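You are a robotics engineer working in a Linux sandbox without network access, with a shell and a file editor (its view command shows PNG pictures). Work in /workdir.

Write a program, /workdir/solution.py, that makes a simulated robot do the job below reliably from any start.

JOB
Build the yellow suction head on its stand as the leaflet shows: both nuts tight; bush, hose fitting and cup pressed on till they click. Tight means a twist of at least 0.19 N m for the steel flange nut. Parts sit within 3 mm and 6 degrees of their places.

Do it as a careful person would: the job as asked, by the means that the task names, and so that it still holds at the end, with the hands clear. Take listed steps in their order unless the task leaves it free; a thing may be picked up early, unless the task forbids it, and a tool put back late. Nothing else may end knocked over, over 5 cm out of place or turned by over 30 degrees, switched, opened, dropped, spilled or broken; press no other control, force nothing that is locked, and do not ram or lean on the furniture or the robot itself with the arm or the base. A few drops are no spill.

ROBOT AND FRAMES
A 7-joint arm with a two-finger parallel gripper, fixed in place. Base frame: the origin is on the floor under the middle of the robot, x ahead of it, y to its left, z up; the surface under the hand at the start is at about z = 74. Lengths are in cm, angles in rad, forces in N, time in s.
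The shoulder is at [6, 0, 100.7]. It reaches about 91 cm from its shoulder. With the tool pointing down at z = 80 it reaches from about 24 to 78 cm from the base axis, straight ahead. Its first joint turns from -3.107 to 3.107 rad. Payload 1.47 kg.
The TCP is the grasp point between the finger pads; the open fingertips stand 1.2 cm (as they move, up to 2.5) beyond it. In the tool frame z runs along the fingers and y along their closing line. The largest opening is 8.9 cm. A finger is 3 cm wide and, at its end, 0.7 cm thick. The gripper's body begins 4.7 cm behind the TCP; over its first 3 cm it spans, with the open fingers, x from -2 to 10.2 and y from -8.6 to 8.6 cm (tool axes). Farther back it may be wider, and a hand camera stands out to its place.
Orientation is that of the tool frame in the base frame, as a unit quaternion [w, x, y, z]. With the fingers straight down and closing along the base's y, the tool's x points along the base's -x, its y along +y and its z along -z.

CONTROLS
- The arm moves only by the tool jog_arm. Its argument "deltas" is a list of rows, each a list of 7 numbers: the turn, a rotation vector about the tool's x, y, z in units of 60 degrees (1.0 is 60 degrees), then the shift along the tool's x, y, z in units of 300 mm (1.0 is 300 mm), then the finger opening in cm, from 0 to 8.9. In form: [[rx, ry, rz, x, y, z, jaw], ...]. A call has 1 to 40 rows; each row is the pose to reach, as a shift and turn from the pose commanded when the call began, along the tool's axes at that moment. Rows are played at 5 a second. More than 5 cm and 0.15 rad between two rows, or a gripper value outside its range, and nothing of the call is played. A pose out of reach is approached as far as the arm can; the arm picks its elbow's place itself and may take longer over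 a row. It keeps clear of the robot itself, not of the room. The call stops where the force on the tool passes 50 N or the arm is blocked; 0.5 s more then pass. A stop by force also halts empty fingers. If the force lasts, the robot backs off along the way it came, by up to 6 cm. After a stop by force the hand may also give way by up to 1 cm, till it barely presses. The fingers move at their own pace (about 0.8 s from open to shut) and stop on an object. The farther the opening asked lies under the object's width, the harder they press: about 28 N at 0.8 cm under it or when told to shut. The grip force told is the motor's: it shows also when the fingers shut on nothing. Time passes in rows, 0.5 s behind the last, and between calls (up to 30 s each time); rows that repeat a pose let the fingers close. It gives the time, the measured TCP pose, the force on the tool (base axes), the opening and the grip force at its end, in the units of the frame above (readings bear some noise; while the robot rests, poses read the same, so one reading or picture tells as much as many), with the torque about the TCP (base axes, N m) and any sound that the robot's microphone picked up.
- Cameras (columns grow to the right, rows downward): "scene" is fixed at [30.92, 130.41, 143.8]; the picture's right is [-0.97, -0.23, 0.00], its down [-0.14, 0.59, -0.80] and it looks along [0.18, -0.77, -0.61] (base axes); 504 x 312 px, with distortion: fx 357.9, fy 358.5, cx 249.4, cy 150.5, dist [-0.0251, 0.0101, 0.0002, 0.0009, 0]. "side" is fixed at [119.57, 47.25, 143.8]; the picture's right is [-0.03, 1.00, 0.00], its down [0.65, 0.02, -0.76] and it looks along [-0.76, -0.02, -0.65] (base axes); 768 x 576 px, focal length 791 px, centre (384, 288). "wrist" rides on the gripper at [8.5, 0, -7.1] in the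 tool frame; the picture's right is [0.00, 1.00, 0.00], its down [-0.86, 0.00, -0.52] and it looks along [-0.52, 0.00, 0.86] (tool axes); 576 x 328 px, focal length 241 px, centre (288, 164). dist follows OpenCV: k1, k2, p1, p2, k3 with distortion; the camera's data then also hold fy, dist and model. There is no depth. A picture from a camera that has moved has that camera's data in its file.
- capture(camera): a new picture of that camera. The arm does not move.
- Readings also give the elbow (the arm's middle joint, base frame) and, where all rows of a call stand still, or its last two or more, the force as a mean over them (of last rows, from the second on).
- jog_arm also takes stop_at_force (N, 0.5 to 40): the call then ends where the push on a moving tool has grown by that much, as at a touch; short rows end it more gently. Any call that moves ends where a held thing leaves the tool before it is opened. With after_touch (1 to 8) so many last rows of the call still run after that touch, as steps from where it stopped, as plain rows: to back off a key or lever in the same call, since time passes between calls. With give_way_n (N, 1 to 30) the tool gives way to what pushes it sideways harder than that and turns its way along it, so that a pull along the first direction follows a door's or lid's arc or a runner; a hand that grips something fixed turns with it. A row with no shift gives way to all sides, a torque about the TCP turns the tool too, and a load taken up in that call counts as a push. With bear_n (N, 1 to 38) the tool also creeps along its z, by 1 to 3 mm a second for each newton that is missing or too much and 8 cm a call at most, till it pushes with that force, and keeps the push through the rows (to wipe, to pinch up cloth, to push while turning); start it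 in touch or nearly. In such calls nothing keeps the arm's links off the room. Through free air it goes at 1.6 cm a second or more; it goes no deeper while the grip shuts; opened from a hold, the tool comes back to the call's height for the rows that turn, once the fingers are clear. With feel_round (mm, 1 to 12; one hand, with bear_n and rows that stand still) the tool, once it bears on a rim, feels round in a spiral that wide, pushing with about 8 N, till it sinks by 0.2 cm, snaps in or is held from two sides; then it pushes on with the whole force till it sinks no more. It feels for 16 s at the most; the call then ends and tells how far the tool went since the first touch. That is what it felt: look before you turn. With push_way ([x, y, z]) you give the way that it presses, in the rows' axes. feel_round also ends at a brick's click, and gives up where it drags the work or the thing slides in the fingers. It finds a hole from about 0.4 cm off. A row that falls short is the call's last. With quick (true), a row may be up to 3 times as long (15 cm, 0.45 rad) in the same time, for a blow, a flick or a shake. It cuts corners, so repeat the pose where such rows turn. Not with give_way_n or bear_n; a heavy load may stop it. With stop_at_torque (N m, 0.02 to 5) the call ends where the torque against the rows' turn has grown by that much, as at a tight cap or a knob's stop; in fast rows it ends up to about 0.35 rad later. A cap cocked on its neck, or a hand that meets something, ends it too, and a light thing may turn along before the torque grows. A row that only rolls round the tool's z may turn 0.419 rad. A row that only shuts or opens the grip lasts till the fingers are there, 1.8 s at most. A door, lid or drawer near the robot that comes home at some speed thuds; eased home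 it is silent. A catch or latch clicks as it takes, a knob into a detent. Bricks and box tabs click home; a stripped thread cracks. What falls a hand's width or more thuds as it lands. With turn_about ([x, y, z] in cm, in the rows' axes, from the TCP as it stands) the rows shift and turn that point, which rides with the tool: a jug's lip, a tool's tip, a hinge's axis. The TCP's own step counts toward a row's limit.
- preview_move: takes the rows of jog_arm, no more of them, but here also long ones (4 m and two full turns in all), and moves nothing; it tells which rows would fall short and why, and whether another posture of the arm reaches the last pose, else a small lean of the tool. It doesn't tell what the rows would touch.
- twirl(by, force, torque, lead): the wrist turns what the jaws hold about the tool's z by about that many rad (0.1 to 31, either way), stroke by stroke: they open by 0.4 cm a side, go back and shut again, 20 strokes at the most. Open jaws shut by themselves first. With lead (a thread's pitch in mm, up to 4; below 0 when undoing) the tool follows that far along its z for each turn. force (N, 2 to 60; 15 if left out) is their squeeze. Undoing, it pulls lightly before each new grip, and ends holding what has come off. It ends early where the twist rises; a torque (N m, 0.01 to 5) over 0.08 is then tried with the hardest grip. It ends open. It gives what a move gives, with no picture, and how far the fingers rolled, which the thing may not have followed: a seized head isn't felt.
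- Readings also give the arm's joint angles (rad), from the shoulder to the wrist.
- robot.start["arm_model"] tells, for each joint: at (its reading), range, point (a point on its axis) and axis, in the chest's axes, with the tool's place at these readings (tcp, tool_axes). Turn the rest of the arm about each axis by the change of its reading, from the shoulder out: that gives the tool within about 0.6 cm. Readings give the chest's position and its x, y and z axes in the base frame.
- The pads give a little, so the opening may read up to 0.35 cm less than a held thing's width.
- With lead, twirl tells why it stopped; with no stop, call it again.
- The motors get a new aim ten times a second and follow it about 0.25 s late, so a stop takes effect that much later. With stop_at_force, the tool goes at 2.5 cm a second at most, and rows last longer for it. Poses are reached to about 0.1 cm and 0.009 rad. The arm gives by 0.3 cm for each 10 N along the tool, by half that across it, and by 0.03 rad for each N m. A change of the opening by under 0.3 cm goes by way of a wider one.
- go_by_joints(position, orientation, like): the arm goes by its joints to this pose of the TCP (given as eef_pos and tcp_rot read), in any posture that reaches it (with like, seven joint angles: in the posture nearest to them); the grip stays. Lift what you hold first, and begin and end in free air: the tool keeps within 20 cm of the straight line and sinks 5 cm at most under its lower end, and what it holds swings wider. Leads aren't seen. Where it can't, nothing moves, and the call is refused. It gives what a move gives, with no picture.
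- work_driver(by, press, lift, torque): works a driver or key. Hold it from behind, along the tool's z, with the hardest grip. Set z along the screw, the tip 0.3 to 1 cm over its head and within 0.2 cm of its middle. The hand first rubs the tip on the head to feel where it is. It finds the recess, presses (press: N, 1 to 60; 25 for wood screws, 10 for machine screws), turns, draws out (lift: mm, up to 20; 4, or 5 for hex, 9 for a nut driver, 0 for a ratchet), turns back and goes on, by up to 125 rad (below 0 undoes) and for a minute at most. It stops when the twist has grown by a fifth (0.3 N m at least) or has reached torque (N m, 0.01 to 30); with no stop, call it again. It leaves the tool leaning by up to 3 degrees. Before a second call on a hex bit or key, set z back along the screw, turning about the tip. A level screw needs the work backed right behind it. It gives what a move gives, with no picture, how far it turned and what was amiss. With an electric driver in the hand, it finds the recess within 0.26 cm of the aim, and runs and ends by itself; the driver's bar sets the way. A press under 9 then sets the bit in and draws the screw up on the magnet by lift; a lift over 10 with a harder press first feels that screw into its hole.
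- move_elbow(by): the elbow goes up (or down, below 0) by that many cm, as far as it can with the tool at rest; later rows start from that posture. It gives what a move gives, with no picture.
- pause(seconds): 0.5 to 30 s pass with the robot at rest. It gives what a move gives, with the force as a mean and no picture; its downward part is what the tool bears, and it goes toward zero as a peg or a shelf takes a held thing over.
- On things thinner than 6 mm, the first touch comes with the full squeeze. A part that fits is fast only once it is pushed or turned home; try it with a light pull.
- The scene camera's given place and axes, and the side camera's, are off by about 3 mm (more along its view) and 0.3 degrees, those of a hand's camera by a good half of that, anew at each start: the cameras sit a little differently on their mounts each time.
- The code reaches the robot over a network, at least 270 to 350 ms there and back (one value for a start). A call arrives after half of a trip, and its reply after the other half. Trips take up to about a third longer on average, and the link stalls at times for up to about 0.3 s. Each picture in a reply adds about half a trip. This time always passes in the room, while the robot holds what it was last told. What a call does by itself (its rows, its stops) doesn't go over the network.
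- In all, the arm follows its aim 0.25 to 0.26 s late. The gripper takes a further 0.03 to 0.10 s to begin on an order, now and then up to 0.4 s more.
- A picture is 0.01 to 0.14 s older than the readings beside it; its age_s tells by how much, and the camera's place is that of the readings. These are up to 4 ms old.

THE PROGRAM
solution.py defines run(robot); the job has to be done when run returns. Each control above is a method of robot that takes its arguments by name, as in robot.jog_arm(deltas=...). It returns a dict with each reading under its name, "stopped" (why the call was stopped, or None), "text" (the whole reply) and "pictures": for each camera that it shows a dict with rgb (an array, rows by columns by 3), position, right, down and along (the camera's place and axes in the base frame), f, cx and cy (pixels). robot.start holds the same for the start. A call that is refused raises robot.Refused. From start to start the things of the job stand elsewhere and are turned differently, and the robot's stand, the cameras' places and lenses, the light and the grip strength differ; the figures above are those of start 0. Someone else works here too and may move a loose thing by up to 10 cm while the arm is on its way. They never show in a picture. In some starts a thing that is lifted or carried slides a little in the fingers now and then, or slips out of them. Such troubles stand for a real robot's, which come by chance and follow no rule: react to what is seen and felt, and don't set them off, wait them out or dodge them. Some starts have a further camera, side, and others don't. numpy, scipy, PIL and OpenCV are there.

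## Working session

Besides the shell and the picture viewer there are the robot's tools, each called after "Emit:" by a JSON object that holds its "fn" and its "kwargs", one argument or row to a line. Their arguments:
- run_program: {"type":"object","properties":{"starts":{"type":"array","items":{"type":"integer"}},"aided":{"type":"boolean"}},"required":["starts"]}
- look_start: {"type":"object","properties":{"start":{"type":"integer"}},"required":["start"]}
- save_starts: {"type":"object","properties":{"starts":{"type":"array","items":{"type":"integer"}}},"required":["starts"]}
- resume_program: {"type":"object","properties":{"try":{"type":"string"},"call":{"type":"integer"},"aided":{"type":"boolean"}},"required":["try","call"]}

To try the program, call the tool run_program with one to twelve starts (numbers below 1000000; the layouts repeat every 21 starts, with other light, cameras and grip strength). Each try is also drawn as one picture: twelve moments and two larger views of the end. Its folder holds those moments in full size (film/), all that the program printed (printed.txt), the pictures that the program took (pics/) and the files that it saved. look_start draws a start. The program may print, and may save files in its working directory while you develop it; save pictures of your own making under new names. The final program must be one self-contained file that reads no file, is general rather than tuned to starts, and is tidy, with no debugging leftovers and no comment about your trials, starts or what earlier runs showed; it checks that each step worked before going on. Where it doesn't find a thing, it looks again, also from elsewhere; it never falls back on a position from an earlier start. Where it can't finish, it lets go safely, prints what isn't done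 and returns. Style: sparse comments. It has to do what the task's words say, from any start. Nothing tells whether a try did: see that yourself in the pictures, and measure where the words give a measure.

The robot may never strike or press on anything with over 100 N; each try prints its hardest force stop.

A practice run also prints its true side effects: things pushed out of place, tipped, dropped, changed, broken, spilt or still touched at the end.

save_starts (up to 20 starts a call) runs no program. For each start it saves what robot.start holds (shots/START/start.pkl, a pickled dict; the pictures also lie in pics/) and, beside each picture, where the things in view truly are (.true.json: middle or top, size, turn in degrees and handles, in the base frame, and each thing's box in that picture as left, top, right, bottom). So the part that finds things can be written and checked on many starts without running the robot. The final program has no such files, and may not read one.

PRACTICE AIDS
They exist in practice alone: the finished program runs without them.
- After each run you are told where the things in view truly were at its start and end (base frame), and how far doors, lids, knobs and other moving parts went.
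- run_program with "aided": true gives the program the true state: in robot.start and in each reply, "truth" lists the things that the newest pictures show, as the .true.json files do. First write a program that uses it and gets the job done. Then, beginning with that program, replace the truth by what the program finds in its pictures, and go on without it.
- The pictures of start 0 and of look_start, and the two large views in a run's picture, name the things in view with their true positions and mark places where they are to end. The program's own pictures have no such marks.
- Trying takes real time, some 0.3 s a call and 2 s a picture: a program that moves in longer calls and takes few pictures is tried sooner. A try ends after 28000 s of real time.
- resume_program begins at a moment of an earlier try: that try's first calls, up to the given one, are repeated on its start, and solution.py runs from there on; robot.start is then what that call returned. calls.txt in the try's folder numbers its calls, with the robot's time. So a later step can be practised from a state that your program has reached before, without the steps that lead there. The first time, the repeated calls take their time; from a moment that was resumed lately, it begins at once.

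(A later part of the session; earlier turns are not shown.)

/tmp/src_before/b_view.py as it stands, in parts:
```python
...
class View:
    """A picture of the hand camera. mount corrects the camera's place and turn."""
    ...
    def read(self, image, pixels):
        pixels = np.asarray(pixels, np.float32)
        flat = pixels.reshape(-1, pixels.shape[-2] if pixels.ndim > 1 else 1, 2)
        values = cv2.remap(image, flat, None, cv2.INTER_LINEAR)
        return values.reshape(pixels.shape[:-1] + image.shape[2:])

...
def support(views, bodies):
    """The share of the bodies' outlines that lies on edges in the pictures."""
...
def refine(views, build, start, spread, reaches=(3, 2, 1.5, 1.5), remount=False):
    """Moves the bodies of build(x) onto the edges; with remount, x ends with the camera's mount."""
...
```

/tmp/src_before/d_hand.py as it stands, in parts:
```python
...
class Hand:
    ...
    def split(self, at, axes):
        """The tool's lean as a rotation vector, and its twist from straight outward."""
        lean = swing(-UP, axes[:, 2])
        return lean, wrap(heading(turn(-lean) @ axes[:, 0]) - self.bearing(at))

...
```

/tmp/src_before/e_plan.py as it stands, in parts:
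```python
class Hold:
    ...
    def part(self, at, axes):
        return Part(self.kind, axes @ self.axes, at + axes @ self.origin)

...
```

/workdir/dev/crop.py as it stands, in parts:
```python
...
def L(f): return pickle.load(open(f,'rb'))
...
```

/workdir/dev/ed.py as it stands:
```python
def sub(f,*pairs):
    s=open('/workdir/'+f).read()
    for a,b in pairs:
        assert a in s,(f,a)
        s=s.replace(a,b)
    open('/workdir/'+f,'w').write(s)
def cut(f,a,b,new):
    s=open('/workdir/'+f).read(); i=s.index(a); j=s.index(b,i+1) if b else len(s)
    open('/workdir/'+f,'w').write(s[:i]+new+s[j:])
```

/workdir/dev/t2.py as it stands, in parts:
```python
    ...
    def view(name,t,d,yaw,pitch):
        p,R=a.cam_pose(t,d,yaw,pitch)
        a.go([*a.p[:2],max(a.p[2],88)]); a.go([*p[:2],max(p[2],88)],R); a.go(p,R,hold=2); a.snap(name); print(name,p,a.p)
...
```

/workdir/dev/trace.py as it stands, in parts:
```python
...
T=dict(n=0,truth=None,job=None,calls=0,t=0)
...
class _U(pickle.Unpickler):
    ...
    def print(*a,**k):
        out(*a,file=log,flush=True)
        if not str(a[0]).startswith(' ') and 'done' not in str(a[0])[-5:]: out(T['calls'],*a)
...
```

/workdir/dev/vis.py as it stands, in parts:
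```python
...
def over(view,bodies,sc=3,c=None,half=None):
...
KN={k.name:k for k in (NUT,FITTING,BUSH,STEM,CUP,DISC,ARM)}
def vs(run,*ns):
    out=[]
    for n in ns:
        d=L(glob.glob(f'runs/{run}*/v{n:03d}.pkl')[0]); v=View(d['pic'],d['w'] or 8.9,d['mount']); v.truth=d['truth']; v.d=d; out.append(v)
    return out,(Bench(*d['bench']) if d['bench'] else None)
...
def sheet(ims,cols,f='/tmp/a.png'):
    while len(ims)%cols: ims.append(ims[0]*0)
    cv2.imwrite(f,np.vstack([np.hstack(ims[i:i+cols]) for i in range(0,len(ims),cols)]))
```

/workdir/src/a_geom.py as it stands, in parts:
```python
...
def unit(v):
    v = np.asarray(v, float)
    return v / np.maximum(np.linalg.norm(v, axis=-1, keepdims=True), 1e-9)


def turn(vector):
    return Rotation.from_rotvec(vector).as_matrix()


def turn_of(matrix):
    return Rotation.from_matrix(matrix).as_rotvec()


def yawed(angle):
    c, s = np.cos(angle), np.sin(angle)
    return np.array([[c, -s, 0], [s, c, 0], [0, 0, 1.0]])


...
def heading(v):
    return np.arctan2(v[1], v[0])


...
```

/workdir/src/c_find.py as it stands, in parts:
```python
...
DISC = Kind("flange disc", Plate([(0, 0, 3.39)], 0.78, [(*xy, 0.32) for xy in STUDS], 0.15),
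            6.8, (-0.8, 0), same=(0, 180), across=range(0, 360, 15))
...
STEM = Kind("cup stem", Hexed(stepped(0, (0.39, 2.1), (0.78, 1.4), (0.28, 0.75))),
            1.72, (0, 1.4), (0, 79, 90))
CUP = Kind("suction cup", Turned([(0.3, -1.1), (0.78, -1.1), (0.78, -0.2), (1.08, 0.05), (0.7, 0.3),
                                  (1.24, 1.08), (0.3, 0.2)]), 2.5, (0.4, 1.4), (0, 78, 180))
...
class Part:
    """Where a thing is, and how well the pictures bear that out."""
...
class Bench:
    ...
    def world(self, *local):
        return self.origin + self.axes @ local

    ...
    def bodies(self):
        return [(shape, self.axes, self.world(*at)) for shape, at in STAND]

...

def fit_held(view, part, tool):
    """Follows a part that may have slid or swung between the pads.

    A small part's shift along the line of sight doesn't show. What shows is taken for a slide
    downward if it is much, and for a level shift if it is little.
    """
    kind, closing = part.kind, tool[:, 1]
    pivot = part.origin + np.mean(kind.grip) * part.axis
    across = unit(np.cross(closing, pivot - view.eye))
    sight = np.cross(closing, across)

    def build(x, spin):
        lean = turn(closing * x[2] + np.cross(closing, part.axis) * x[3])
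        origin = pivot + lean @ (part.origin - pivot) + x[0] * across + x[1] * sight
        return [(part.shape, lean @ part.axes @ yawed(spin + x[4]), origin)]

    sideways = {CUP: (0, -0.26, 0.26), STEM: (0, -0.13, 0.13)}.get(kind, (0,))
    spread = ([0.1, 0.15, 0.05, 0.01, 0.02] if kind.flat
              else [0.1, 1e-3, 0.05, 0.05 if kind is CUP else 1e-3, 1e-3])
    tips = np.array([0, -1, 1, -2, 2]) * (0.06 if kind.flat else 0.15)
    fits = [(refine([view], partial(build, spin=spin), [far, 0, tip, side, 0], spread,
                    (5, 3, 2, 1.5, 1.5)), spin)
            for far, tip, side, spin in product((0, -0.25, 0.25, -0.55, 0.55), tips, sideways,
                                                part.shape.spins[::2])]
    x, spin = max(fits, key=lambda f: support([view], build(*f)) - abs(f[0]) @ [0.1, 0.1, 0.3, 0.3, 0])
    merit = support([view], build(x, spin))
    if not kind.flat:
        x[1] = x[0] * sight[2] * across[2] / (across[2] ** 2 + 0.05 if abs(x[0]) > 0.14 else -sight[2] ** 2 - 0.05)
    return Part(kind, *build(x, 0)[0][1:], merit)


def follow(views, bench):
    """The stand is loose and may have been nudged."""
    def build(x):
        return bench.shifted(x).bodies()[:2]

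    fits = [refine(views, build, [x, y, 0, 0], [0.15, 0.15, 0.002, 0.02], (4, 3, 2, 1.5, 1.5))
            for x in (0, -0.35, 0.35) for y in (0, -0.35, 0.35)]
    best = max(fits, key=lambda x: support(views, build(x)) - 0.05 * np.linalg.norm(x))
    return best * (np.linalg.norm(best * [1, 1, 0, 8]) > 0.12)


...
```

```bash
cd /workdir; sed -n 1,200p runs/029_start310/log.txt | cut -c1-230 | head -90
```

```text
  [27 58s] take_stock <disc [23.31 -7.2   0.78] t0 m0.74> < arm [-12.01  -7.21   1.84] t0 m0.70> <ting [26.01  7.3   1.48] t1 m0.72> <bush [7.64 9.61 0.21] t1 m0.71> < nut [ -4.43 -12.04   0.76] t2 m0.57> <stem [21.95 12.69  1.37]
    [29] jog_a {'stop_at_force': 2} at[10.48  0.11  3.75] F[-0.7  0.4  0.6] w0.02 row 17: touch 
    [30] jog_a {'bear_n': 3} at[10.48  0.14  3.74] F[-1.4  -1.31  3.18] w0.02  
  [31 103s] touch_base [ 0.    0.   -0.09] cpu0
  [37 119s] inspect <disc [23.31 -7.2   0.78] t0 m0.74> -> [<disc [23.3  -7.18  0.78] t0 m0.78> [v13 v14 v15]] cpu0
  [37 119s] transfer <plan rho0 o[0.   0.   1.38] take lean0 tw22 8.0 put lean0 tw-12 8.0 end[0.  0.  5.8] t0> cpu7
  [44 141s] take w6.8 o[-0.02  0.    1.43] q[ 0.83  0.45 -0.27  1.98  0.18  0.73 -0.51] cpu0
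      . [ 0.04 -0.01  1.18] n16
  [46 145s] fit_held v17 <disc [ 0.03  0.08 10.06] t1 m0.29> d[ 0.09 -0.   -0.03] a0.5 m0 0.29 cpu0
      . [-0.04  0.08  0.59] n2
      . [-0.02 -0.11  0.38] n2
      . [0.03 0.05 0.13] n2
      . [ 0.03  0.02 -0.02] n1
      . [-0.03 -0.02  0.02] n1
      . [-0.02 -0.05 -0.01] n1
      . [ 0.01  0.05 -0.02] n1
    [54] jog_a {'stop_at_force': 3} at[ 0.02  0.08 10.13] F[0.1 0.3 0.4] w6.77 row 5: touch 
      . [ 0.02  0.07 -0.15] n35
    [55] jog_a {'bear_n': 6, 'feel_round': 4} at[ 0.05 -0.06  9.62] F[-0.64 -1.51  5.36] w6.77 went: [-0.14, -0.16, -0.51] | row 4: it sank and bears again, or is held from two sides 
      . [ 0.06 -0.06 -0.66] n4
    [56] jog_a {'stop_at_force': 6} at[ 0.05 -0.07  9.61] F[0.1 0.1 0.4] w6.77 row 5: touch 
      . [ 0.05 -0.07 -0.67] n28
      . [ 0.03 -0.05  1.2 ] n4
      . [-0.05  0.03  1.33] n3
  [59 168s] fit_held v18 <disc [-0.05 -0.05 10.22] t7 m0.24> d[-0.09  0.   -0.04] a7.1 m0 -0.01 cpu0
      . [ 0.07 -0.06  0.56] n3
      . [-0.01  0.06  0.34] n1
      . [0.   0.03 0.14] n1
      . [0.01 0.01 0.12] n1
      . [-0.04 -0.02  0.06] n1
      . [-0.06 -0.03  0.05] n1
      . [-0.01  0.01 -0.01] n1
    [67] jog_a {'stop_at_force': 3} at[-0.03  0.3  10.13] F[ 0.1  0.1 -0.4] w6.77 row 5: touch 
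      . [-0.02  0.02 -0.09] n35
    [68] jog_a {'bear_n': 6, 'feel_round': 4} at[0.1  0.16 9.58] F[-0.61 -0.76  5.26] w6.77 went: [-0.08, -0.13, -0.51] | row 4: it sank and bears again, or is held from two sides 
      . [ 0.11 -0.12 -0.63] n4
      . [ 0.11 -0.06  1.21] n4
      . [ 0.01 -0.02  1.34] n3
  [71 188s] fit_held v19 <disc [ 0.08  0.06 10.18] t10 m0.35> d[ 0.01 -0.    0.01] a9.6 m0 0.02 cpu0
      . [-0.1   0.08  0.58] n3
      . [ 0.   -0.04  0.27] n2
      . [0.05 0.   0.17] n1
      . [-0.02 -0.04 -0.08] n1
      . [0.05 0.02 0.  ] n1
      . [-0.03 -0.07  0.02] n1
      . [-0.05  0.02 -0.01] n1
    [79] jog_a {'stop_at_force': 3} at[-0.01  0.59  9.94] F[ 0.2 -0.3  0.3] w6.77 row 6: touch 
      . [-0.06  0.02 -0.22] n35
    [80] jog_a {'bear_n': 6, 'feel_round': 4} at[0.11 0.38 9.49] F[-0.73 -0.22  5.37] w6.77 went: [-0.07, -0.2, -0.44] | row 4: it sank and bears again, or is held from two sides 
      . [ 0.05 -0.15 -0.68] n4
    [81] jog_a {'stop_at_force': 6} at[0.11 0.38 9.49] F[-0.1  0.   1.3] w6.77 row 5: touch 
      . [ 0.05 -0.15 -0.68] n28
      . [-0.02 -0.15  1.25] n4
      . [ 0.06 -0.06  1.27] n3
  [84 213s] fit_held v20 <disc [-0.02 -0.14 10.09] t12 m0.52> d[ 0.   -0.    0.03] a11.2 m0 0.07 cpu0
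    [85] jog_a {'stop_at_force': 4} at[-0.02  0.44 10.89] F[-0.2  0.7 -1.2] w6.77 out of reach, approached as far as the arm can: row 3 (row 3: the arm is stretched; short by 0.3 cm and 0.07 r 
      . [ 0.03 -0.15  0.77] n3
    [86] jog_a {'stop_at_force': 4} at[-0.02  0.47 10.9 ] F[-0.2 -0.2 -0.4] w6.77 out of reach, approached as far as the arm can: row 2 (row 2: the arm is stretched; short by 0.6 cm and 0.07 r 
      . [ 0.03 -0.13  0.78] n2
    [87] jog_a {'stop_at_force': 4} at[ 0.02  0.2  10.74] F[ 0.5 -0.1  0.6] w6.77 out of reach, approached as far as the arm can: row 2 (row 2: the arm is stretched; short by 0.5 cm and 0.035  
      . [ 0.07 -0.41  0.63] n3
    [88] jog_a {'stop_at_force': 4} at[ 0.04  0.06 10.64] F[-0.9  0.3  0.4] w6.77 out of reach, approached as far as the arm can: row 1 (row 1: the arm is stretched; short by 0.7 cm and 0.052  
      . [ 0.08 -0.55  0.53] n1
    [89] jog_a {'stop_at_force': 4} at[ 0.03  0.05 10.62] F[ 0.2  0.3 -0.5] w6.77 out of reach, approached as far as the arm can: row 1 (row 1: the arm is stretched; short by 0.7 cm and 0.052  
      . [ 0.08 -0.56  0.51] n1
    [90] jog_a {'stop_at_force': 4} at[ 0.03  0.05 10.62] F[ 0.6 -0.3 -0.3] w6.77 out of reach, approached as far as the arm can: row 1 (row 1: the arm is stretched; short by 0.6 cm and 0.052  
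      . [ 0.08 -0.56  0.51] n1
    [91] jog_a {'stop_at_force': 4} at[ 0.03  0.05 10.62] F[0.  0.9 0. ] w6.77 out of reach, approached as far as the arm can: row 1 (row 1: the arm is stretched; short by 0.7 cm and 0.052  
      . [ 0.08 -0.56  0.51] n1
    [92] jog_a {'stop_at_force': 3} at[-0.01  0.12 10.11] F[ 0.2 -0.8  0.2] w6.77 row 9: touch 
      . [ 0.03 -0.49  0.  ] n40
    [93] jog_a {'bear_n': 6, 'feel_round': 4} at[-0.14  0.15  9.97] F[-0.09 -0.64  5.72] w6.77 out of reach, approached as far as the arm can: row 4 (row 4: the arm is stretched; short by 0.0 cm and 0.0 ra | went: [-0.08, 0.13, -0
      . [-0.1  -0.46 -0.13] n4
      . [ 0.03 -0.86  0.9 ] n3
    [95] jog_a {} at[ 0.33 -1.27 11.37] F[-0.3  0.2  0.6] w6.77 out of reach, approached as far as the arm can: row 3 (row 3: the arm is stretched; short by 0.4 cm and 0.0 ra 
    [96] jog_a {} at[ 0.29 -1.28 11.34] F[-0.2 -0.4 -0.9] w6.77 out of reach, approached as far as the arm can: row 3 (row 3: the arm is stretched; short by 0.4 cm and 0.0 ra 
    [104] go_by {} at[  2.21 -13.34  31.04] F[ 0.4  0.6 -0.3] w6.77  
    [105] jog_a {} at[ 0.59 -2.56 17.74] F[ 0.1  0.3 -0.7] w6.77 out of reach, approached as far as the arm can: row 12 (row 12: the arm is stretched; short by 1.8 cm and 0.0  
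    [110] go_by {} at[  2.25 -13.39  31.  ] F[0.3 0.4 0.1] w6.77  
    [111] jog_a {} at[ 0.46 -2.67 17.92] F[ 0.  -0.3  0.1] w6.77 out of reach, approached as far as the arm can: row 12 (row 12: the arm is stretched; short by 1.9 cm and 0.0  
the arm didn't get there ()
    [113] jog_a {'stop_at_force': 3} at[ 0.68 -3.91 10.  ] F[-0.5 -0.3  0.1] w6.77 row 30: touch 
  [121 312s] on_seat v23 <disc [0.11 0.03 5.36] t0 m0.34> NONE o[39.12 50.84 74.68] arm  cpu1
looking for the flange disc
  [141 351s] take_stock < arm [-11.98  -7.16   1.88] t0 m0.69> <ting [26.03  7.31  1.44] t1 m0.72> <bush [7.63 9.63 0.21] t2 m0.71> <stem [21.93 12.69  1.35] t0 m0.58> < nut [ -4.46 -12.03   0.73] t2 m0.54> < cup [  9.58 -10.14   
looking for the flange disc
  [159 420s] take_stock < arm [-12.    -7.16   1.85] t0 m0.74> <bush [7.66 9.63 0.26] t2 m0.75> <ting [25.99  7.34  1.44] t0 m0.74> < nut [ -4.4  -11.96   0.79] t2 m0.60> <stem [21.91 12.7   1.38] t0 m0.59> < cup [  9.62 -10.12   
looking for the flange disc
  [177 490s] take_stock < arm [-12.01  -7.17   1.85] t0 m0.77> <bush [7.65 9.64 0.18] t1 m0.74> <ting [25.99  7.32  1.47] t0 m0.72> <stem [21.94 12.7   1.32] t1 m0.58> < nut [ -4.42 -12.     0.77] t3 m0.54> < cup [  9.58 -10.12   
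the flange disc wasn't found
```

```bash
cd /workdir && grep -v '^      \. ' runs/029_start307/log.txt | cut -c1-200 | sed -n 18,36p; sed -n 104,114p runs/029_start307/calls.txt | cut -c1-200
```

```text
suction arm: done
     rec [(' nut', 0.58, 1), (' cup', 0.25, 4), ('stem', 0.13, 89)]
  [99 265s] inspect < nut [ 4.38 -7.48  0.65] t7 m0.60> -> [< nut [ 4.3  -7.37  0.7 ] t0 m0.58> [v29 v30 v31]] cpu3
  [99 265s] transfer <plan rho0 o[0.   0.   2.12] take lean0 tw-6 4.0 put lean0 tw13 4.0 end[ 0.   -2.5   8.05] t0> cpu0
  [109 287s] draw_in [ 4.4  -6.28  5.83] cpu0
  [109 287s] take w2.27 o[-0.04  0.    2.13] q[ 0.87  0.47  0.17  1.9  -0.11  0.78  0.17] cpu0
the flange nut has left the fingers
    [111] jog_a {'stop_at_force': 12} at[-0.07 -2.54 12.15] F[-1.  -0.2  1.1] w0.99 row 1: the held thing left the tool 
  [117 304s] on_seat v35 < nut [-0.22 -2.55  7.46] t15 m0.03> NONE o[35.66 54.54 74.73] arm < arm [-0.02  0.06  6.79] t0 m0.65> cpu2
looking for the flange nut
  [138 349s] take_stock <disc [-0.05  0.08  5.83] t0 m0.00> < arm [-0.02  0.06  6.79] t0 m0.65> <ting [ 15.13 -10.31   1.47] t1 m0.73> < cup [23.4   6.63  1.09] t5 m0.53> <bush [5.49 9.31 0.32] t91 m0
     rec [(' nut', 0.54, 3), (' cup', 0.2, 6), ('stem', 0.13, 91)]
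  [144 394s] inspect < nut [ -4.18 -13.12   0.26] t57 m0.36> -> [< nut [ -4.39 -12.09   0.7 ] t0 m0.55> [v46 v47 v48]] cpu2
  [144 394s] transfer <plan rho0 o[0.   0.   2.12] take lean0 tw3 4.0 put lean0 tw-2 4.0 end[ 0.   -2.5   8.05] t0> cpu0
  [154 414s] draw_in [-4.4  -7.57  5.87] cpu0
  [154 414s] take w2.41 o[0.   0.   2.16] q[ 0.8   0.56  0.43  1.82 -0.3   0.83  0.1 ] cpu0
  [156 417s] fit_held v50 < nut [-0.04 -2.52 10.06] t1 m0.69> d[-0.05  0.   -0.  ] a0.9 m0 0.60 cpu0
    [158] jog_a {'stop_at_force': 4} at[ 0.01 -2.46 11.62] F[-0.2  0.3  0.5] w2.41 row 2: touch 
    [159] jog_a {'stop_at_force': 4} at[ 0.01 -2.45 11.63] F[0.9 0.2 1.7] w2.41 row 3: touch 
104 279.7 s jog_arm
105 280.7 s jog_arm
106 281.7 s jog_arm
107 283.9 s jog_arm
108 285.9 s jog_arm
109 287.1 s jog_arm
110 289.6 s jog_arm
111 290.5 s jog_arm
112 293.7 s jog_arm
113 294.0 s capture
114 299.2 s jog_arm
```

View /workdir/runs/029_start310/film.png

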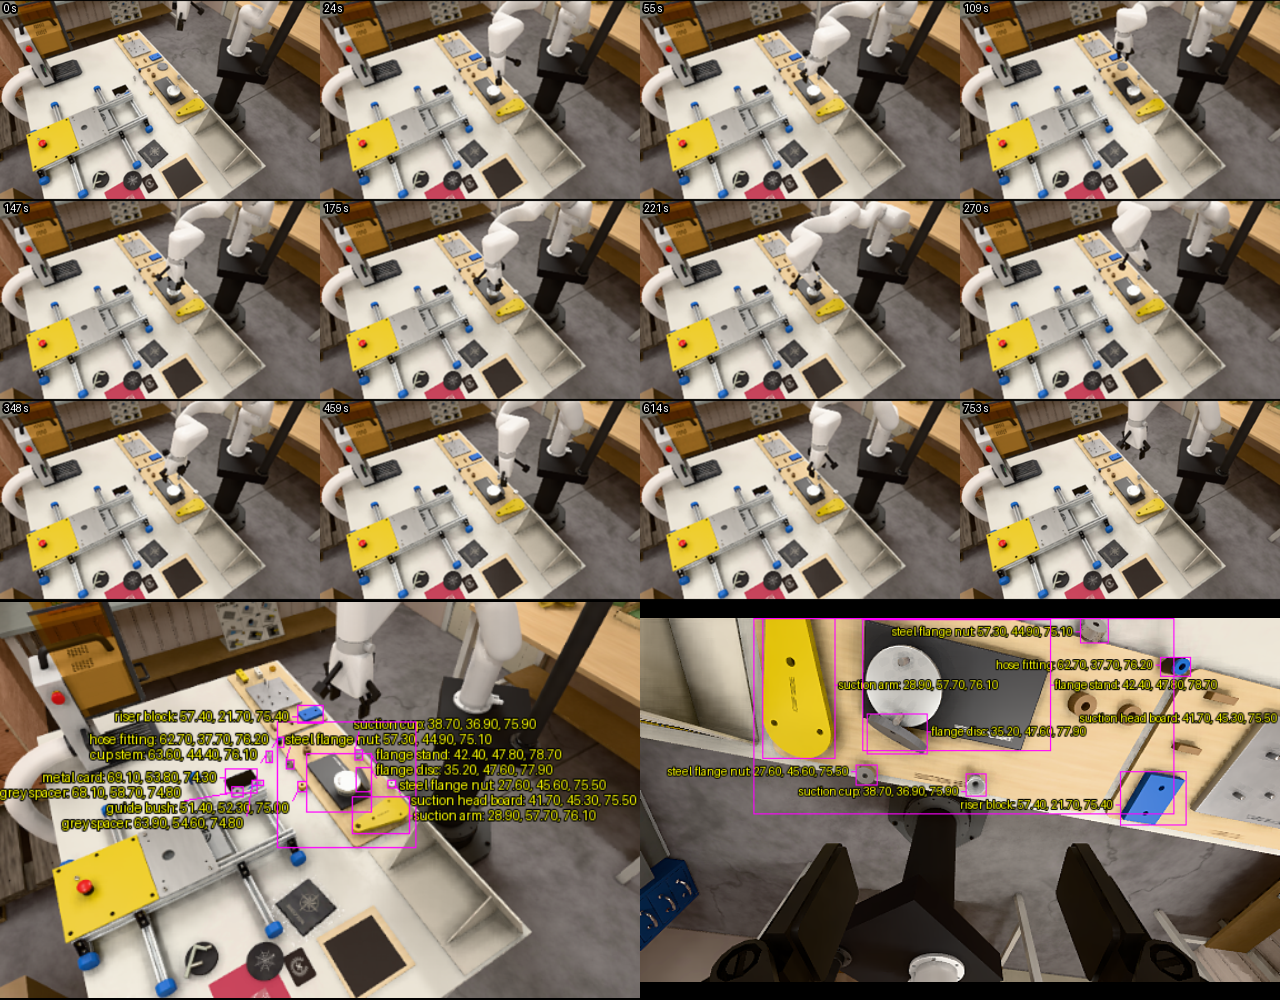

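```bash
cd /workdir && cat > /tmp/t.py <<'EOF'
exec(open('dev/vis.py').read())
views,b=vs('029_start310',16,17,18,19,20,22)
ims=[]
for v in views:
    h=v.d['hold']; R=v.d['R']; bodies=b.bodies()[1:2]+b.bodies()[3:5]
    if h:
        p=Part(KN[h[0]],R@h[1],v.d['p']+R@h[2]); bodies.append(p.body); c=p.origin
        print(b.axes.T@R, b.axes.T@p.axes)
    else: c=b.world(23.3,-7.2,.8) if v is views[0] else b.world(0,0,5)
    ims.append(over(v,bodies,2,c,110))
sheet(ims,3)
EOF
python3 /tmp/t.py; grep -h "fit_held v[0-9]* <disc" runs/02[6789]*/log.txt | sed -E 's/.*fit_held//' | cut -c1-100
```

```text
[[-0.003  1.     0.002]
 [ 1.     0.003 -0.001]
 [-0.001  0.002 -1.   ]] [[-1.     0.003 -0.002]
 [-0.003 -1.     0.001]
 [-0.002  0.001  1.   ]]
[[-0.     1.     0.001]
 [ 1.     0.     0.002]
 [ 0.002  0.001 -1.   ]] [[-1.     0.    -0.001]
 [-0.    -1.    -0.002]
 [-0.001 -0.002  1.   ]]
[[-0.019  1.     0.006]
 [ 0.992  0.02  -0.125]
 [-0.125  0.003 -0.992]] [[-1.     0.02  -0.003]
 [-0.02  -1.     0.001]
 [-0.003  0.001  1.   ]]
[[ 0.02   1.    -0.006]
 [ 0.959 -0.021 -0.282]
 [-0.282 -0.    -0.959]] [[-1.    -0.021  0.   ]
 [ 0.021 -1.    -0.007]
 [ 0.    -0.007  1.   ]]
 v17 <disc [-0.18 -0.19  9.94] t0 m0.51> d[-0.02 -0.    0.01] a0.2 m0 0.50 cpu0
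 v17 <disc [ 0.01 -0.18 10.29] t1 m0.52> d[-0.01 -0.    0.06] a0.8 m0 0.50 cpu0
 v17 <disc [-0.25  0.08 10.29] t1 m0.28> d[-0.06 -0.   -0.13] a0.6 m0 -0.00 cpu0
 v17 <disc [ 0.03 -0.09 10.3 ] t1 m0.59> d[-0.01  0.   -0.06] a0.2 m0 0.40 cpu0
 v17 <disc [ 0.04  0.14 10.28] t1 m0.62> d[-0.02  0.   -0.04] a0.6 m0 0.56 cpu0
 v17 <disc [-0.06 -0.04 10.19] t1 m0.51> d[-0.06 -0.   -0.04] a0.6 m0 0.25 cpu0
 v34 <disc [-0.03 -0.02 10.08] t1 m0.65> d[-0.03  0.   -0.04] a0.5 m0 0.39 cpu0
 v17 <disc [-0.03 -0.02 10.35] t0 m0.50> d[ 0.1   0.   -0.17] a0.5 m0 0.36 cpu0
 v17 <disc [ 0.03 -0.03 10.09] t1 m0.37> d[ 0.02 -0.   -0.01] a1.1 m0 0.40 cpu0
 v17 <disc [-0.12  0.16 10.12] t0 m0.48> d[ 0.07  0.   -0.12] a0.3 m0 0.41 cpu0
 v17 <disc [-0.   -0.15 10.09] t1 m0.37> d[-0.02  0.   -0.01] a0.8 m0 0.29 cpu0
 v18 <disc [ 0.02 -0.19 10.05] t12 m0.31> d[-0.15  0.    0.1 ] a11.6 m0 0.01 cpu0
 v19 <disc [ 0.26 -0.05 10.28] t8 m0.35> d[-0.09  0.   -0.17] a8.1 m0 0.10 cpu0
 v20 <disc [ 0.02 -0.17 10.37] t9 m0.32> d[-0.09  0.   -0.26] a8.8 m0 0.08 cpu0
 v21 <disc [-0.09 -0.18 10.44] t4 m0.29> d[-0.29  0.   -0.27] a4.2 m0 -0.01 cpu0
 v22 <disc [-0.01 -0.5  10.4 ] t5 m0.28> d[-0.31 -0.   -0.27] a5.2 m0 0.01 cpu0
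 v23 <disc [25.06 12.82  2.12] t10 m0.28> d[-0.25  0.   -0.17] a10.3 m0 0.10 cpu0
 v31 <disc [-0.09 -0.16 10.04] t1 m0.44> d[0.05 0.   0.03] a0.6 m0 0.43 cpu0
 v34 <disc [-0.14 -0.02 10.2 ] t1 m0.56> d[-0.03 -0.   -0.03] a0.5 m0 0.44 cpu0
 v17 <disc [-0.15  0.21 10.11] t0 m0.57> d[-0.    0.   -0.06] a0.1 m0 0.46 cpu0
 v17 <disc [ 0.01 -0.1  10.25] t0 m0.50> d[-0.01 -0.   -0.02] a0.4 m0 0.48 cpu0
 v17 <disc [0.06 0.06 9.98] t1 m0.32> d[-0.04  0.   -0.08] a0.9 m0 0.30 cpu0
 v17 <disc [-0.    0.24 10.16] t0 m0.54> d[0.01 0.   0.01] a0.1 m0 0.52 cpu0
 v17 <disc [-0.02 -0.21 10.2 ] t0 m0.51> d[-0.09 -0.    0.01] a0.7 m0 0.34 cpu0
 v17 <disc [-0.01  0.17 10.19] t0 m0.55> d[ 0.03 -0.   -0.03] a0.3 m0 0.55 cpu0
 v18 <disc [-0.01 -0.04 10.19] t2 m0.38> d[0.04 0.   0.  ] a1.9 m0 0.40 cpu0
 v17 <disc [ 0.   -0.01  9.99] t0 m0.59> d[-0.05  0.   -0.03] a0.6 m0 0.31 cpu0
 v17 <disc [-0.1   0.24 10.15] t1 m0.51> d[ 0.09 -0.   -0.17] a0.3 m0 0.37 cpu0
 v17 <disc [-0.02  0.17  9.97] t1 m0.63> d[ 0.01  0.   -0.04] a0.4 m0 0.60 cpu0
 v32 <disc [-0.05  0.1  10.38] t1 m0.74> d[ 0.   -0.   -0.07] a0.3 m0 0.52 cpu0
 v17 <disc [-0.1  -0.02 10.24] t2 m0.42> d[ 0.03 -0.   -0.05] a1.7 m0 0.42 cpu0
 v17 <disc [-0.1  -0.16 10.09] t0 m0.58> d[ 0.01 -0.   -0.02] a0.2 m0 0.58 cpu0
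 v17 <disc [-0.04  0.12 10.09] t1 m0.60> d[ 0.02  0.   -0.02] a0.9 m0 0.56 cpu0
 v17 <disc [-0.01 -0.2  10.05] t2 m0.43> d[-0.12  0.    0.12] a2.5 m0 0.37 cpu0
 v17 <disc [-0.02 -0.13 10.29] t0 m0.58> d[-0.04 -0.   -0.05] a0.2 m0 0.38 cpu0
 v17 <disc [-0.2  -0.39 10.29] t1 m0.30> d[-0.05 -0.   -0.12] a1.2 m0 0.20 cpu0
 v17 <disc [-0.07 -0.21 10.02] t1 m0.44> d[-0.11 -0.    0.14] a1.0 m0 0.43 cpu0
 v17 <disc [ 0.19 -0.19 10.26] t0 m0.63> d[-0.02 -0.   -0.03] a0.2 m0 0.56 cpu0
 v17 <disc [ 0.   -0.2  10.13] t0 m0.61> d[-0.08 -0.   -0.02] a0.2 m0 0.20 cpu0
 v34 <disc [ 0.07 -0.13 10.14] t0 m0.43> d[-0.15  0.    0.  ] a0.6 m0 0.30 cpu0
 v20 <disc [-0.01  0.22 10.06] t1 m0.44> d[ 0.04 -0.   -0.04] a0.7 m0 0.43 cpu0
 v17 <disc [-0.05  0.06 10.3 ] t1 m0.32> d[ 0.06 -0.   -0.15] a0.4 m0 0.20 cpu0
 v17 <disc [-0.13 -0.06 10.23] t1 m0.59> d[-0.02 -0.   -0.05] a0.5 m0 0.42 cpu0
 v17 <disc [ 0.21 -0.07 10.37] t0 m0.55> d[ 0.08  0.   -0.13] a0.4 m0 0.56 cpu0
 v18 <disc [ 0.04  0.03 10.13] t0 m0.67> d[ 0.04 -0.   -0.09] a0.2 m0 0.63 cpu0
 v17 <disc [ 0.03  0.08 10.06] t1 m0.29> d[ 0.09 -0.   -0.03] a0.5 m0 0.29 cpu0
 v18 <disc [-0.05 -0.05 10.22] t7 m0.24> d[-0.09  0.   -0.04] a7.1 m0 -0.01 cpu0
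 v19 <disc [ 0.08  0.06 10.18] t10 m0.35> d[ 0.01 -0.    0.01] a9.6 m0 0.02 cpu0
 v20 <disc [-0.02 -0.14 10.09] t12 m0.52> d[ 0.   -0.    0.03] a11.2 m0 0.07 cpu0
 v17 <disc [ 0.02 -0.17 10.19] t0 m0.42> d[-0.03  0.   -0.03] a0.3 m0 0.38 cpu0
```

View /tmp/a.png

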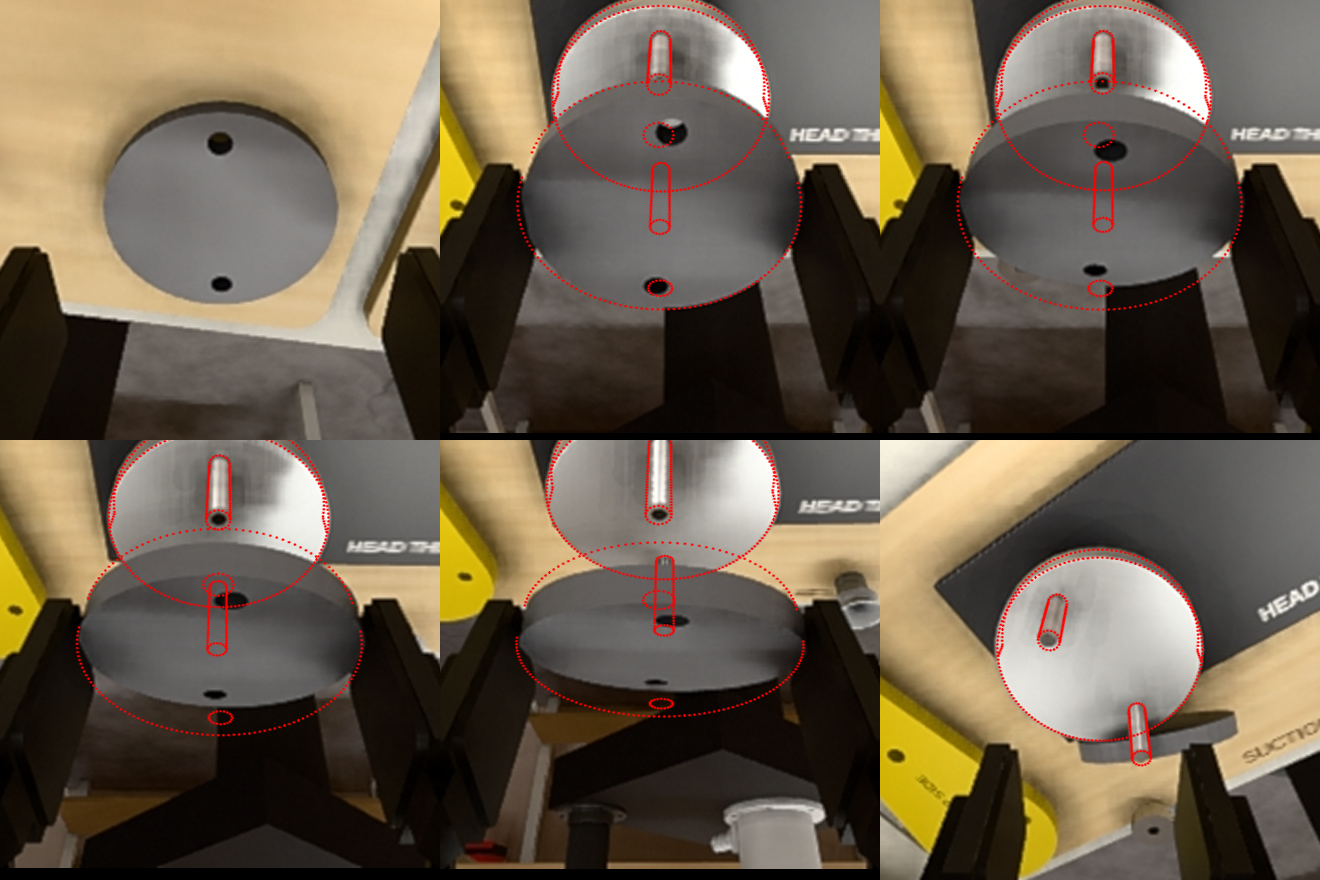

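```bash
cd /workdir && cat > /tmp/e.py <<'EOF'
exec(open('dev/ed.py').read())
cut('src/c_find.py','def fit_held(','def follow(','''def fit_held(view, part, tool):
    """Follows a part that may have slid, swung or rolled between the pads.

    A small part's shift along the line of sight doesn't show. What shows is taken for a slide
    downward if it is much, and for a level shift if it is little.
    """
    kind, closing = part.kind, tool[:, 1]
    pivot = part.origin + np.mean(kind.grip) * part.axis
    across = unit(np.cross(closing, pivot - view.eye))
    sight = np.cross(closing, across)

    def build(x):
        lean = turn(closing * x[2] + np.cross(closing, part.axis) * x[3])
        origin = pivot + lean @ (part.origin - pivot) + x[0] * across + x[1] * sight + x[5] * closing
        return [(part.shape, lean @ part.axes @ yawed(x[4]), origin)]

    def worth(x):
        return support([view], build(x)) - abs(x) @ [0.1, 0.1, 0.3, 0.3, 0, 0.1]

    sideways = {CUP: (0, -0.26, 0.26), STEM: (0, -0.13, 0.13)}.get(kind, (0,))
    spread = ([0.1, 0.15, 0.05, 0.01, 0.02, 0.03] if kind.flat
              else [0.1, 1e-3, 0.05, 0.05 if kind is CUP else 1e-3, 1e-3, 1e-3])
    tips = np.array([0, -1, 1, -2, 2]) * (0.06 if kind.flat else 0.15)
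    x = max((refine([view], build, [far, 0, tip, side, spin, 0], spread, (5, 3, 2, 1.5, 1.5))
             for far, tip, side, spin in product((0, -0.25, 0.25, -0.55, 0.55), tips, sideways,
                                                 part.shape.spins[::2])), key=worth)
    if kind is DISC:
        x = max((refine([view], build, np.r_[x[:4], spin, x[5]], spread)
                 for spin in np.arange(-0.24, 0.25, 0.03)), key=worth)
    merit = support([view], build(x))
    if not kind.flat:
        share = across[2] ** 2 + 0.05 if abs(x[0]) > 0.14 else -sight[2] ** 2 - 0.05
        x[1], x[4] = x[0] * sight[2] * across[2] / share, 0
    return Part(kind, *build(x)[0][1:], merit)


''')
EOF
python3 /tmp/e.py; cat > /tmp/t4.py <<'EOF'
exec(open('dev/vis.py').read())
import re
ims=[]
for log in sorted(glob.glob('runs/02[6789]_*/log.txt')):
    run=log.split('/')[1]
    for l in open(log):
        m=re.search(r'fit_held v(\d+) <(%s).* m(\S+)> d(\[.*\]) a(\S+)'%sys.argv[1],l)
        if not m: continue
        d=L(f'runs/{run}/v{int(m[1]):03d}.pkl'); v=View(d['pic'],d['w'] or 8.9,d['mount']); h=d['hold']; R=d['R']; k=KN[h[0]]
        p=Part(k,R@h[1],d['p']+R@h[2]); t=time.process_time(); s=fit_held(v,p,R)
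        print(run[4:],m[1],'old',m[3],'new %.2f'%s.merit,np.degrees(turn_of(s.axes@p.axes.T)@R).round(1),((s.origin-p.origin)@R).round(2),'hole dir %.0f'%np.degrees(heading(h[1][:,1])))
        if s.merit<0.5 or abs(turn_of(s.axes@p.axes.T)@R)[2]>0.03: 
            im=over(v,[s.body],2,p.origin,80); cv2.putText(im,f'{run[9:]} {m[1]}',(3,14),0,.5,(0,255,0)); ims.append(im)
sheet(ims[:20],5)
EOF
python3 /tmp/t4.py disc
```

```text
start107 17 old 0.51 new 0.52 [-0.5  0.   0. ] [-0.01 -0.02  0.01] hole dir 180
start108 17 old 0.52 new 0.52 [-0.5 -0.3 -0.1] [-0.    0.02  0.02] hole dir 180
start115 17 old 0.28 new 0.43 [-0.2  1.2  0.2] [ 0.01  0.05 -0.28] hole dir 30
start116 17 old 0.59 new 0.58 [ 0.1 -0.1  0.7] [ 0.    0.   -0.07] hole dir 15
start120 17 old 0.62 new 0.69 [-0.4 -0.5 -0.8] [-0.01 -0.07 -0.04] hole dir -45
start122 17 old 0.51 new 0.54 [-0.1 -0.8  0.7] [-0.07  0.03 -0.02] hole dir -0
start210 34 old 0.65 new 0.66 [ 0.1 -0.8  0.2] [-0.05  0.01 -0.01] hole dir 180
start211 17 old 0.50 new 0.65 [-0.3 -0.7 -0.1] [-0.02 -0.07 -0.05] hole dir 165
start212 17 old 0.37 new 0.49 [-0.2  0.2 -0.2] [ 0.02  0.07 -0.03] hole dir -0
start213 17 old 0.48 new 0.57 [-0.2 -0.3  0.1] [-0.01 -0.06 -0.05] hole dir 180
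start214 17 old 0.37 new 0.61 [-0.1 -0.3 -5.1] [-0.03 -0.06 -0.03] hole dir -0
start214 18 old 0.31 new 0.46 [-0.4 11.3 -5.9] [-0.17 -0.04  0.14] hole dir -0
start214 19 old 0.35 new 0.56 [  0.7 -11.9  -4.6] [ 0.13 -0.05 -0.11] hole dir -0
start214 20 old 0.32 new 0.41 [ 0.9 -8.9 -3.6] [-0.15 -0.03 -0.19] hole dir -0
start214 21 old 0.29 new 0.38 [-0.3  4.8 -8.7] [-0.24  0.01 -0.35] hole dir -0
start214 22 old 0.28 new 0.62 [-1.  11.3 -6.7] [-0.18 -0.06 -0.17] hole dir -0
start214 23 old 0.28 new 0.63 [-0.5 11.6 -6.8] [-0.27 -0.05 -0.25] hole dir -0
start214 31 old 0.44 new 0.58 [-0.2  0.1 -0.1] [ 0.05 -0.06 -0.02] hole dir -0
start215 34 old 0.56 new 0.58 [ 0.4 -0.3 -0.1] [-0.02 -0.02 -0.04] hole dir 15
start217 17 old 0.57 new 0.59 [-0.1 -0.3 -0.5] [-0.02 -0.03 -0.03] hole dir -0
start218 17 old 0.50 new 0.52 [ 0.  -0.3  0. ] [-0.01  0.02 -0.02] hole dir 15
start219 17 old 0.32 new 0.44 [ 0.2  0.7 -1.9] [ 0.12 -0.05 -0.17] hole dir -0
start220 17 old 0.54 new 0.59 [-0.2  0.3 -0.2] [ 0.06 -0.04 -0.05] hole dir -150
start221 17 old 0.51 new 0.59 [-0.2 -0.3 -0.1] [-0.01  0.06 -0.06] hole dir -165
start216 17 old 0.55 new 0.61 [-0.  -0.2 -0. ] [ 0.03  0.03 -0.02] hole dir -0
start22 18 old 0.38 new 0.61 [-0.3 -0.3 -0.4] [0.04 0.08 0.  ] hole dir 165
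start222 17 old 0.59 new 0.61 [ 0.1 -0.   0.2] [-0.03 -0.02 -0.07] hole dir -150
start223 17 old 0.51 new 0.62 [-0.3 -0.4 -0.1] [-0.    0.05 -0.06] hole dir -0
start224 17 old 0.63 new 0.67 [ 0.1 -0.3  0.5] [-0.02 -0.04 -0.01] hole dir -15
start225 32 old 0.74 new 0.74 [ 0.  -0.3  0.8] [ 0.    0.01 -0.07] hole dir 150
start226 17 old 0.42 new 0.55 [-0.2 -1.  -0.1] [-0.01  0.08 -0.02] hole dir -0
start227 17 old 0.58 new 0.58 [-0.3 -0.3  0.2] [ 0.   -0.01 -0.  ] hole dir -0
start228 17 old 0.60 new 0.61 [-0.1 -0.4 -0.9] [ 0.03 -0.02 -0.05] hole dir 15
start229 17 old 0.43 new 0.58 [-0.  -0.3 -0. ] [-0.    0.07 -0.04] hole dir -15
start230 17 old 0.58 new 0.59 [-0.3  0.1  0.4] [-0.04  0.02 -0.04] hole dir -0
start300 17 old 0.30 new 0.56 [-0.1 -1.  -0.5] [-0.11  0.09  0.06] hole dir -0
start301 17 old 0.44 new 0.63 [-0.3  0.1  0.9] [-0.    0.09 -0.  ] hole dir 180
start302 17 old 0.63 new 0.65 [-0.2 -0.4 -0.3] [-0.03  0.01 -0.01] hole dir 15
start303 17 old 0.61 new 0.61 [-0.1 -0.6 -0.2] [-0.1  0.   0. ] hole dir 180
start304 34 old 0.43 new 0.61 [-0.3  0.1 -0.6] [-0.07 -0.08 -0.03] hole dir 30
start305 20 old 0.44 new 0.53 [-0.2 -0.7 -0.3] [ 0.02  0.05 -0.02] hole dir -165
start306 17 old 0.32 new 0.50 [-0.4  0.9  0.2] [ 0.05  0.06 -0.15] hole dir 30
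start307 17 old 0.59 new 0.64 [-0.6  0.1 -0. ] [ 0.01  0.03 -0.09] hole dir 180
start308 17 old 0.55 new 0.63 [ 0.  -0.  -0.5] [ 0.01  0.05 -0.03] hole dir 165
start309 18 old 0.67 new 0.69 [-0.5 -0.2 -1.1] [ 0.01 -0.03 -0.06] hole dir 135
start310 17 old 0.29 new 0.47 [0.  0.1 5.1] [ 0.07  0.04 -0.03] hole dir 180
start310 18 old 0.24 new 0.38 [0.5 8.  6.1] [-0.04  0.   -0.11] hole dir 180
start310 19 old 0.35 new 0.74 [ 0.4 12.3  5.1] [0.05 0.04 0.11] hole dir -180
start310 20 old 0.52 new 0.72 [ 1.2 12.   5.4] [0.02 0.02 0.07] hole dir 180
start311 17 old 0.42 new 0.52 [-0.2 -0.6 -1.1] [ 0.01 -0.05 -0.04] hole dir 180
```

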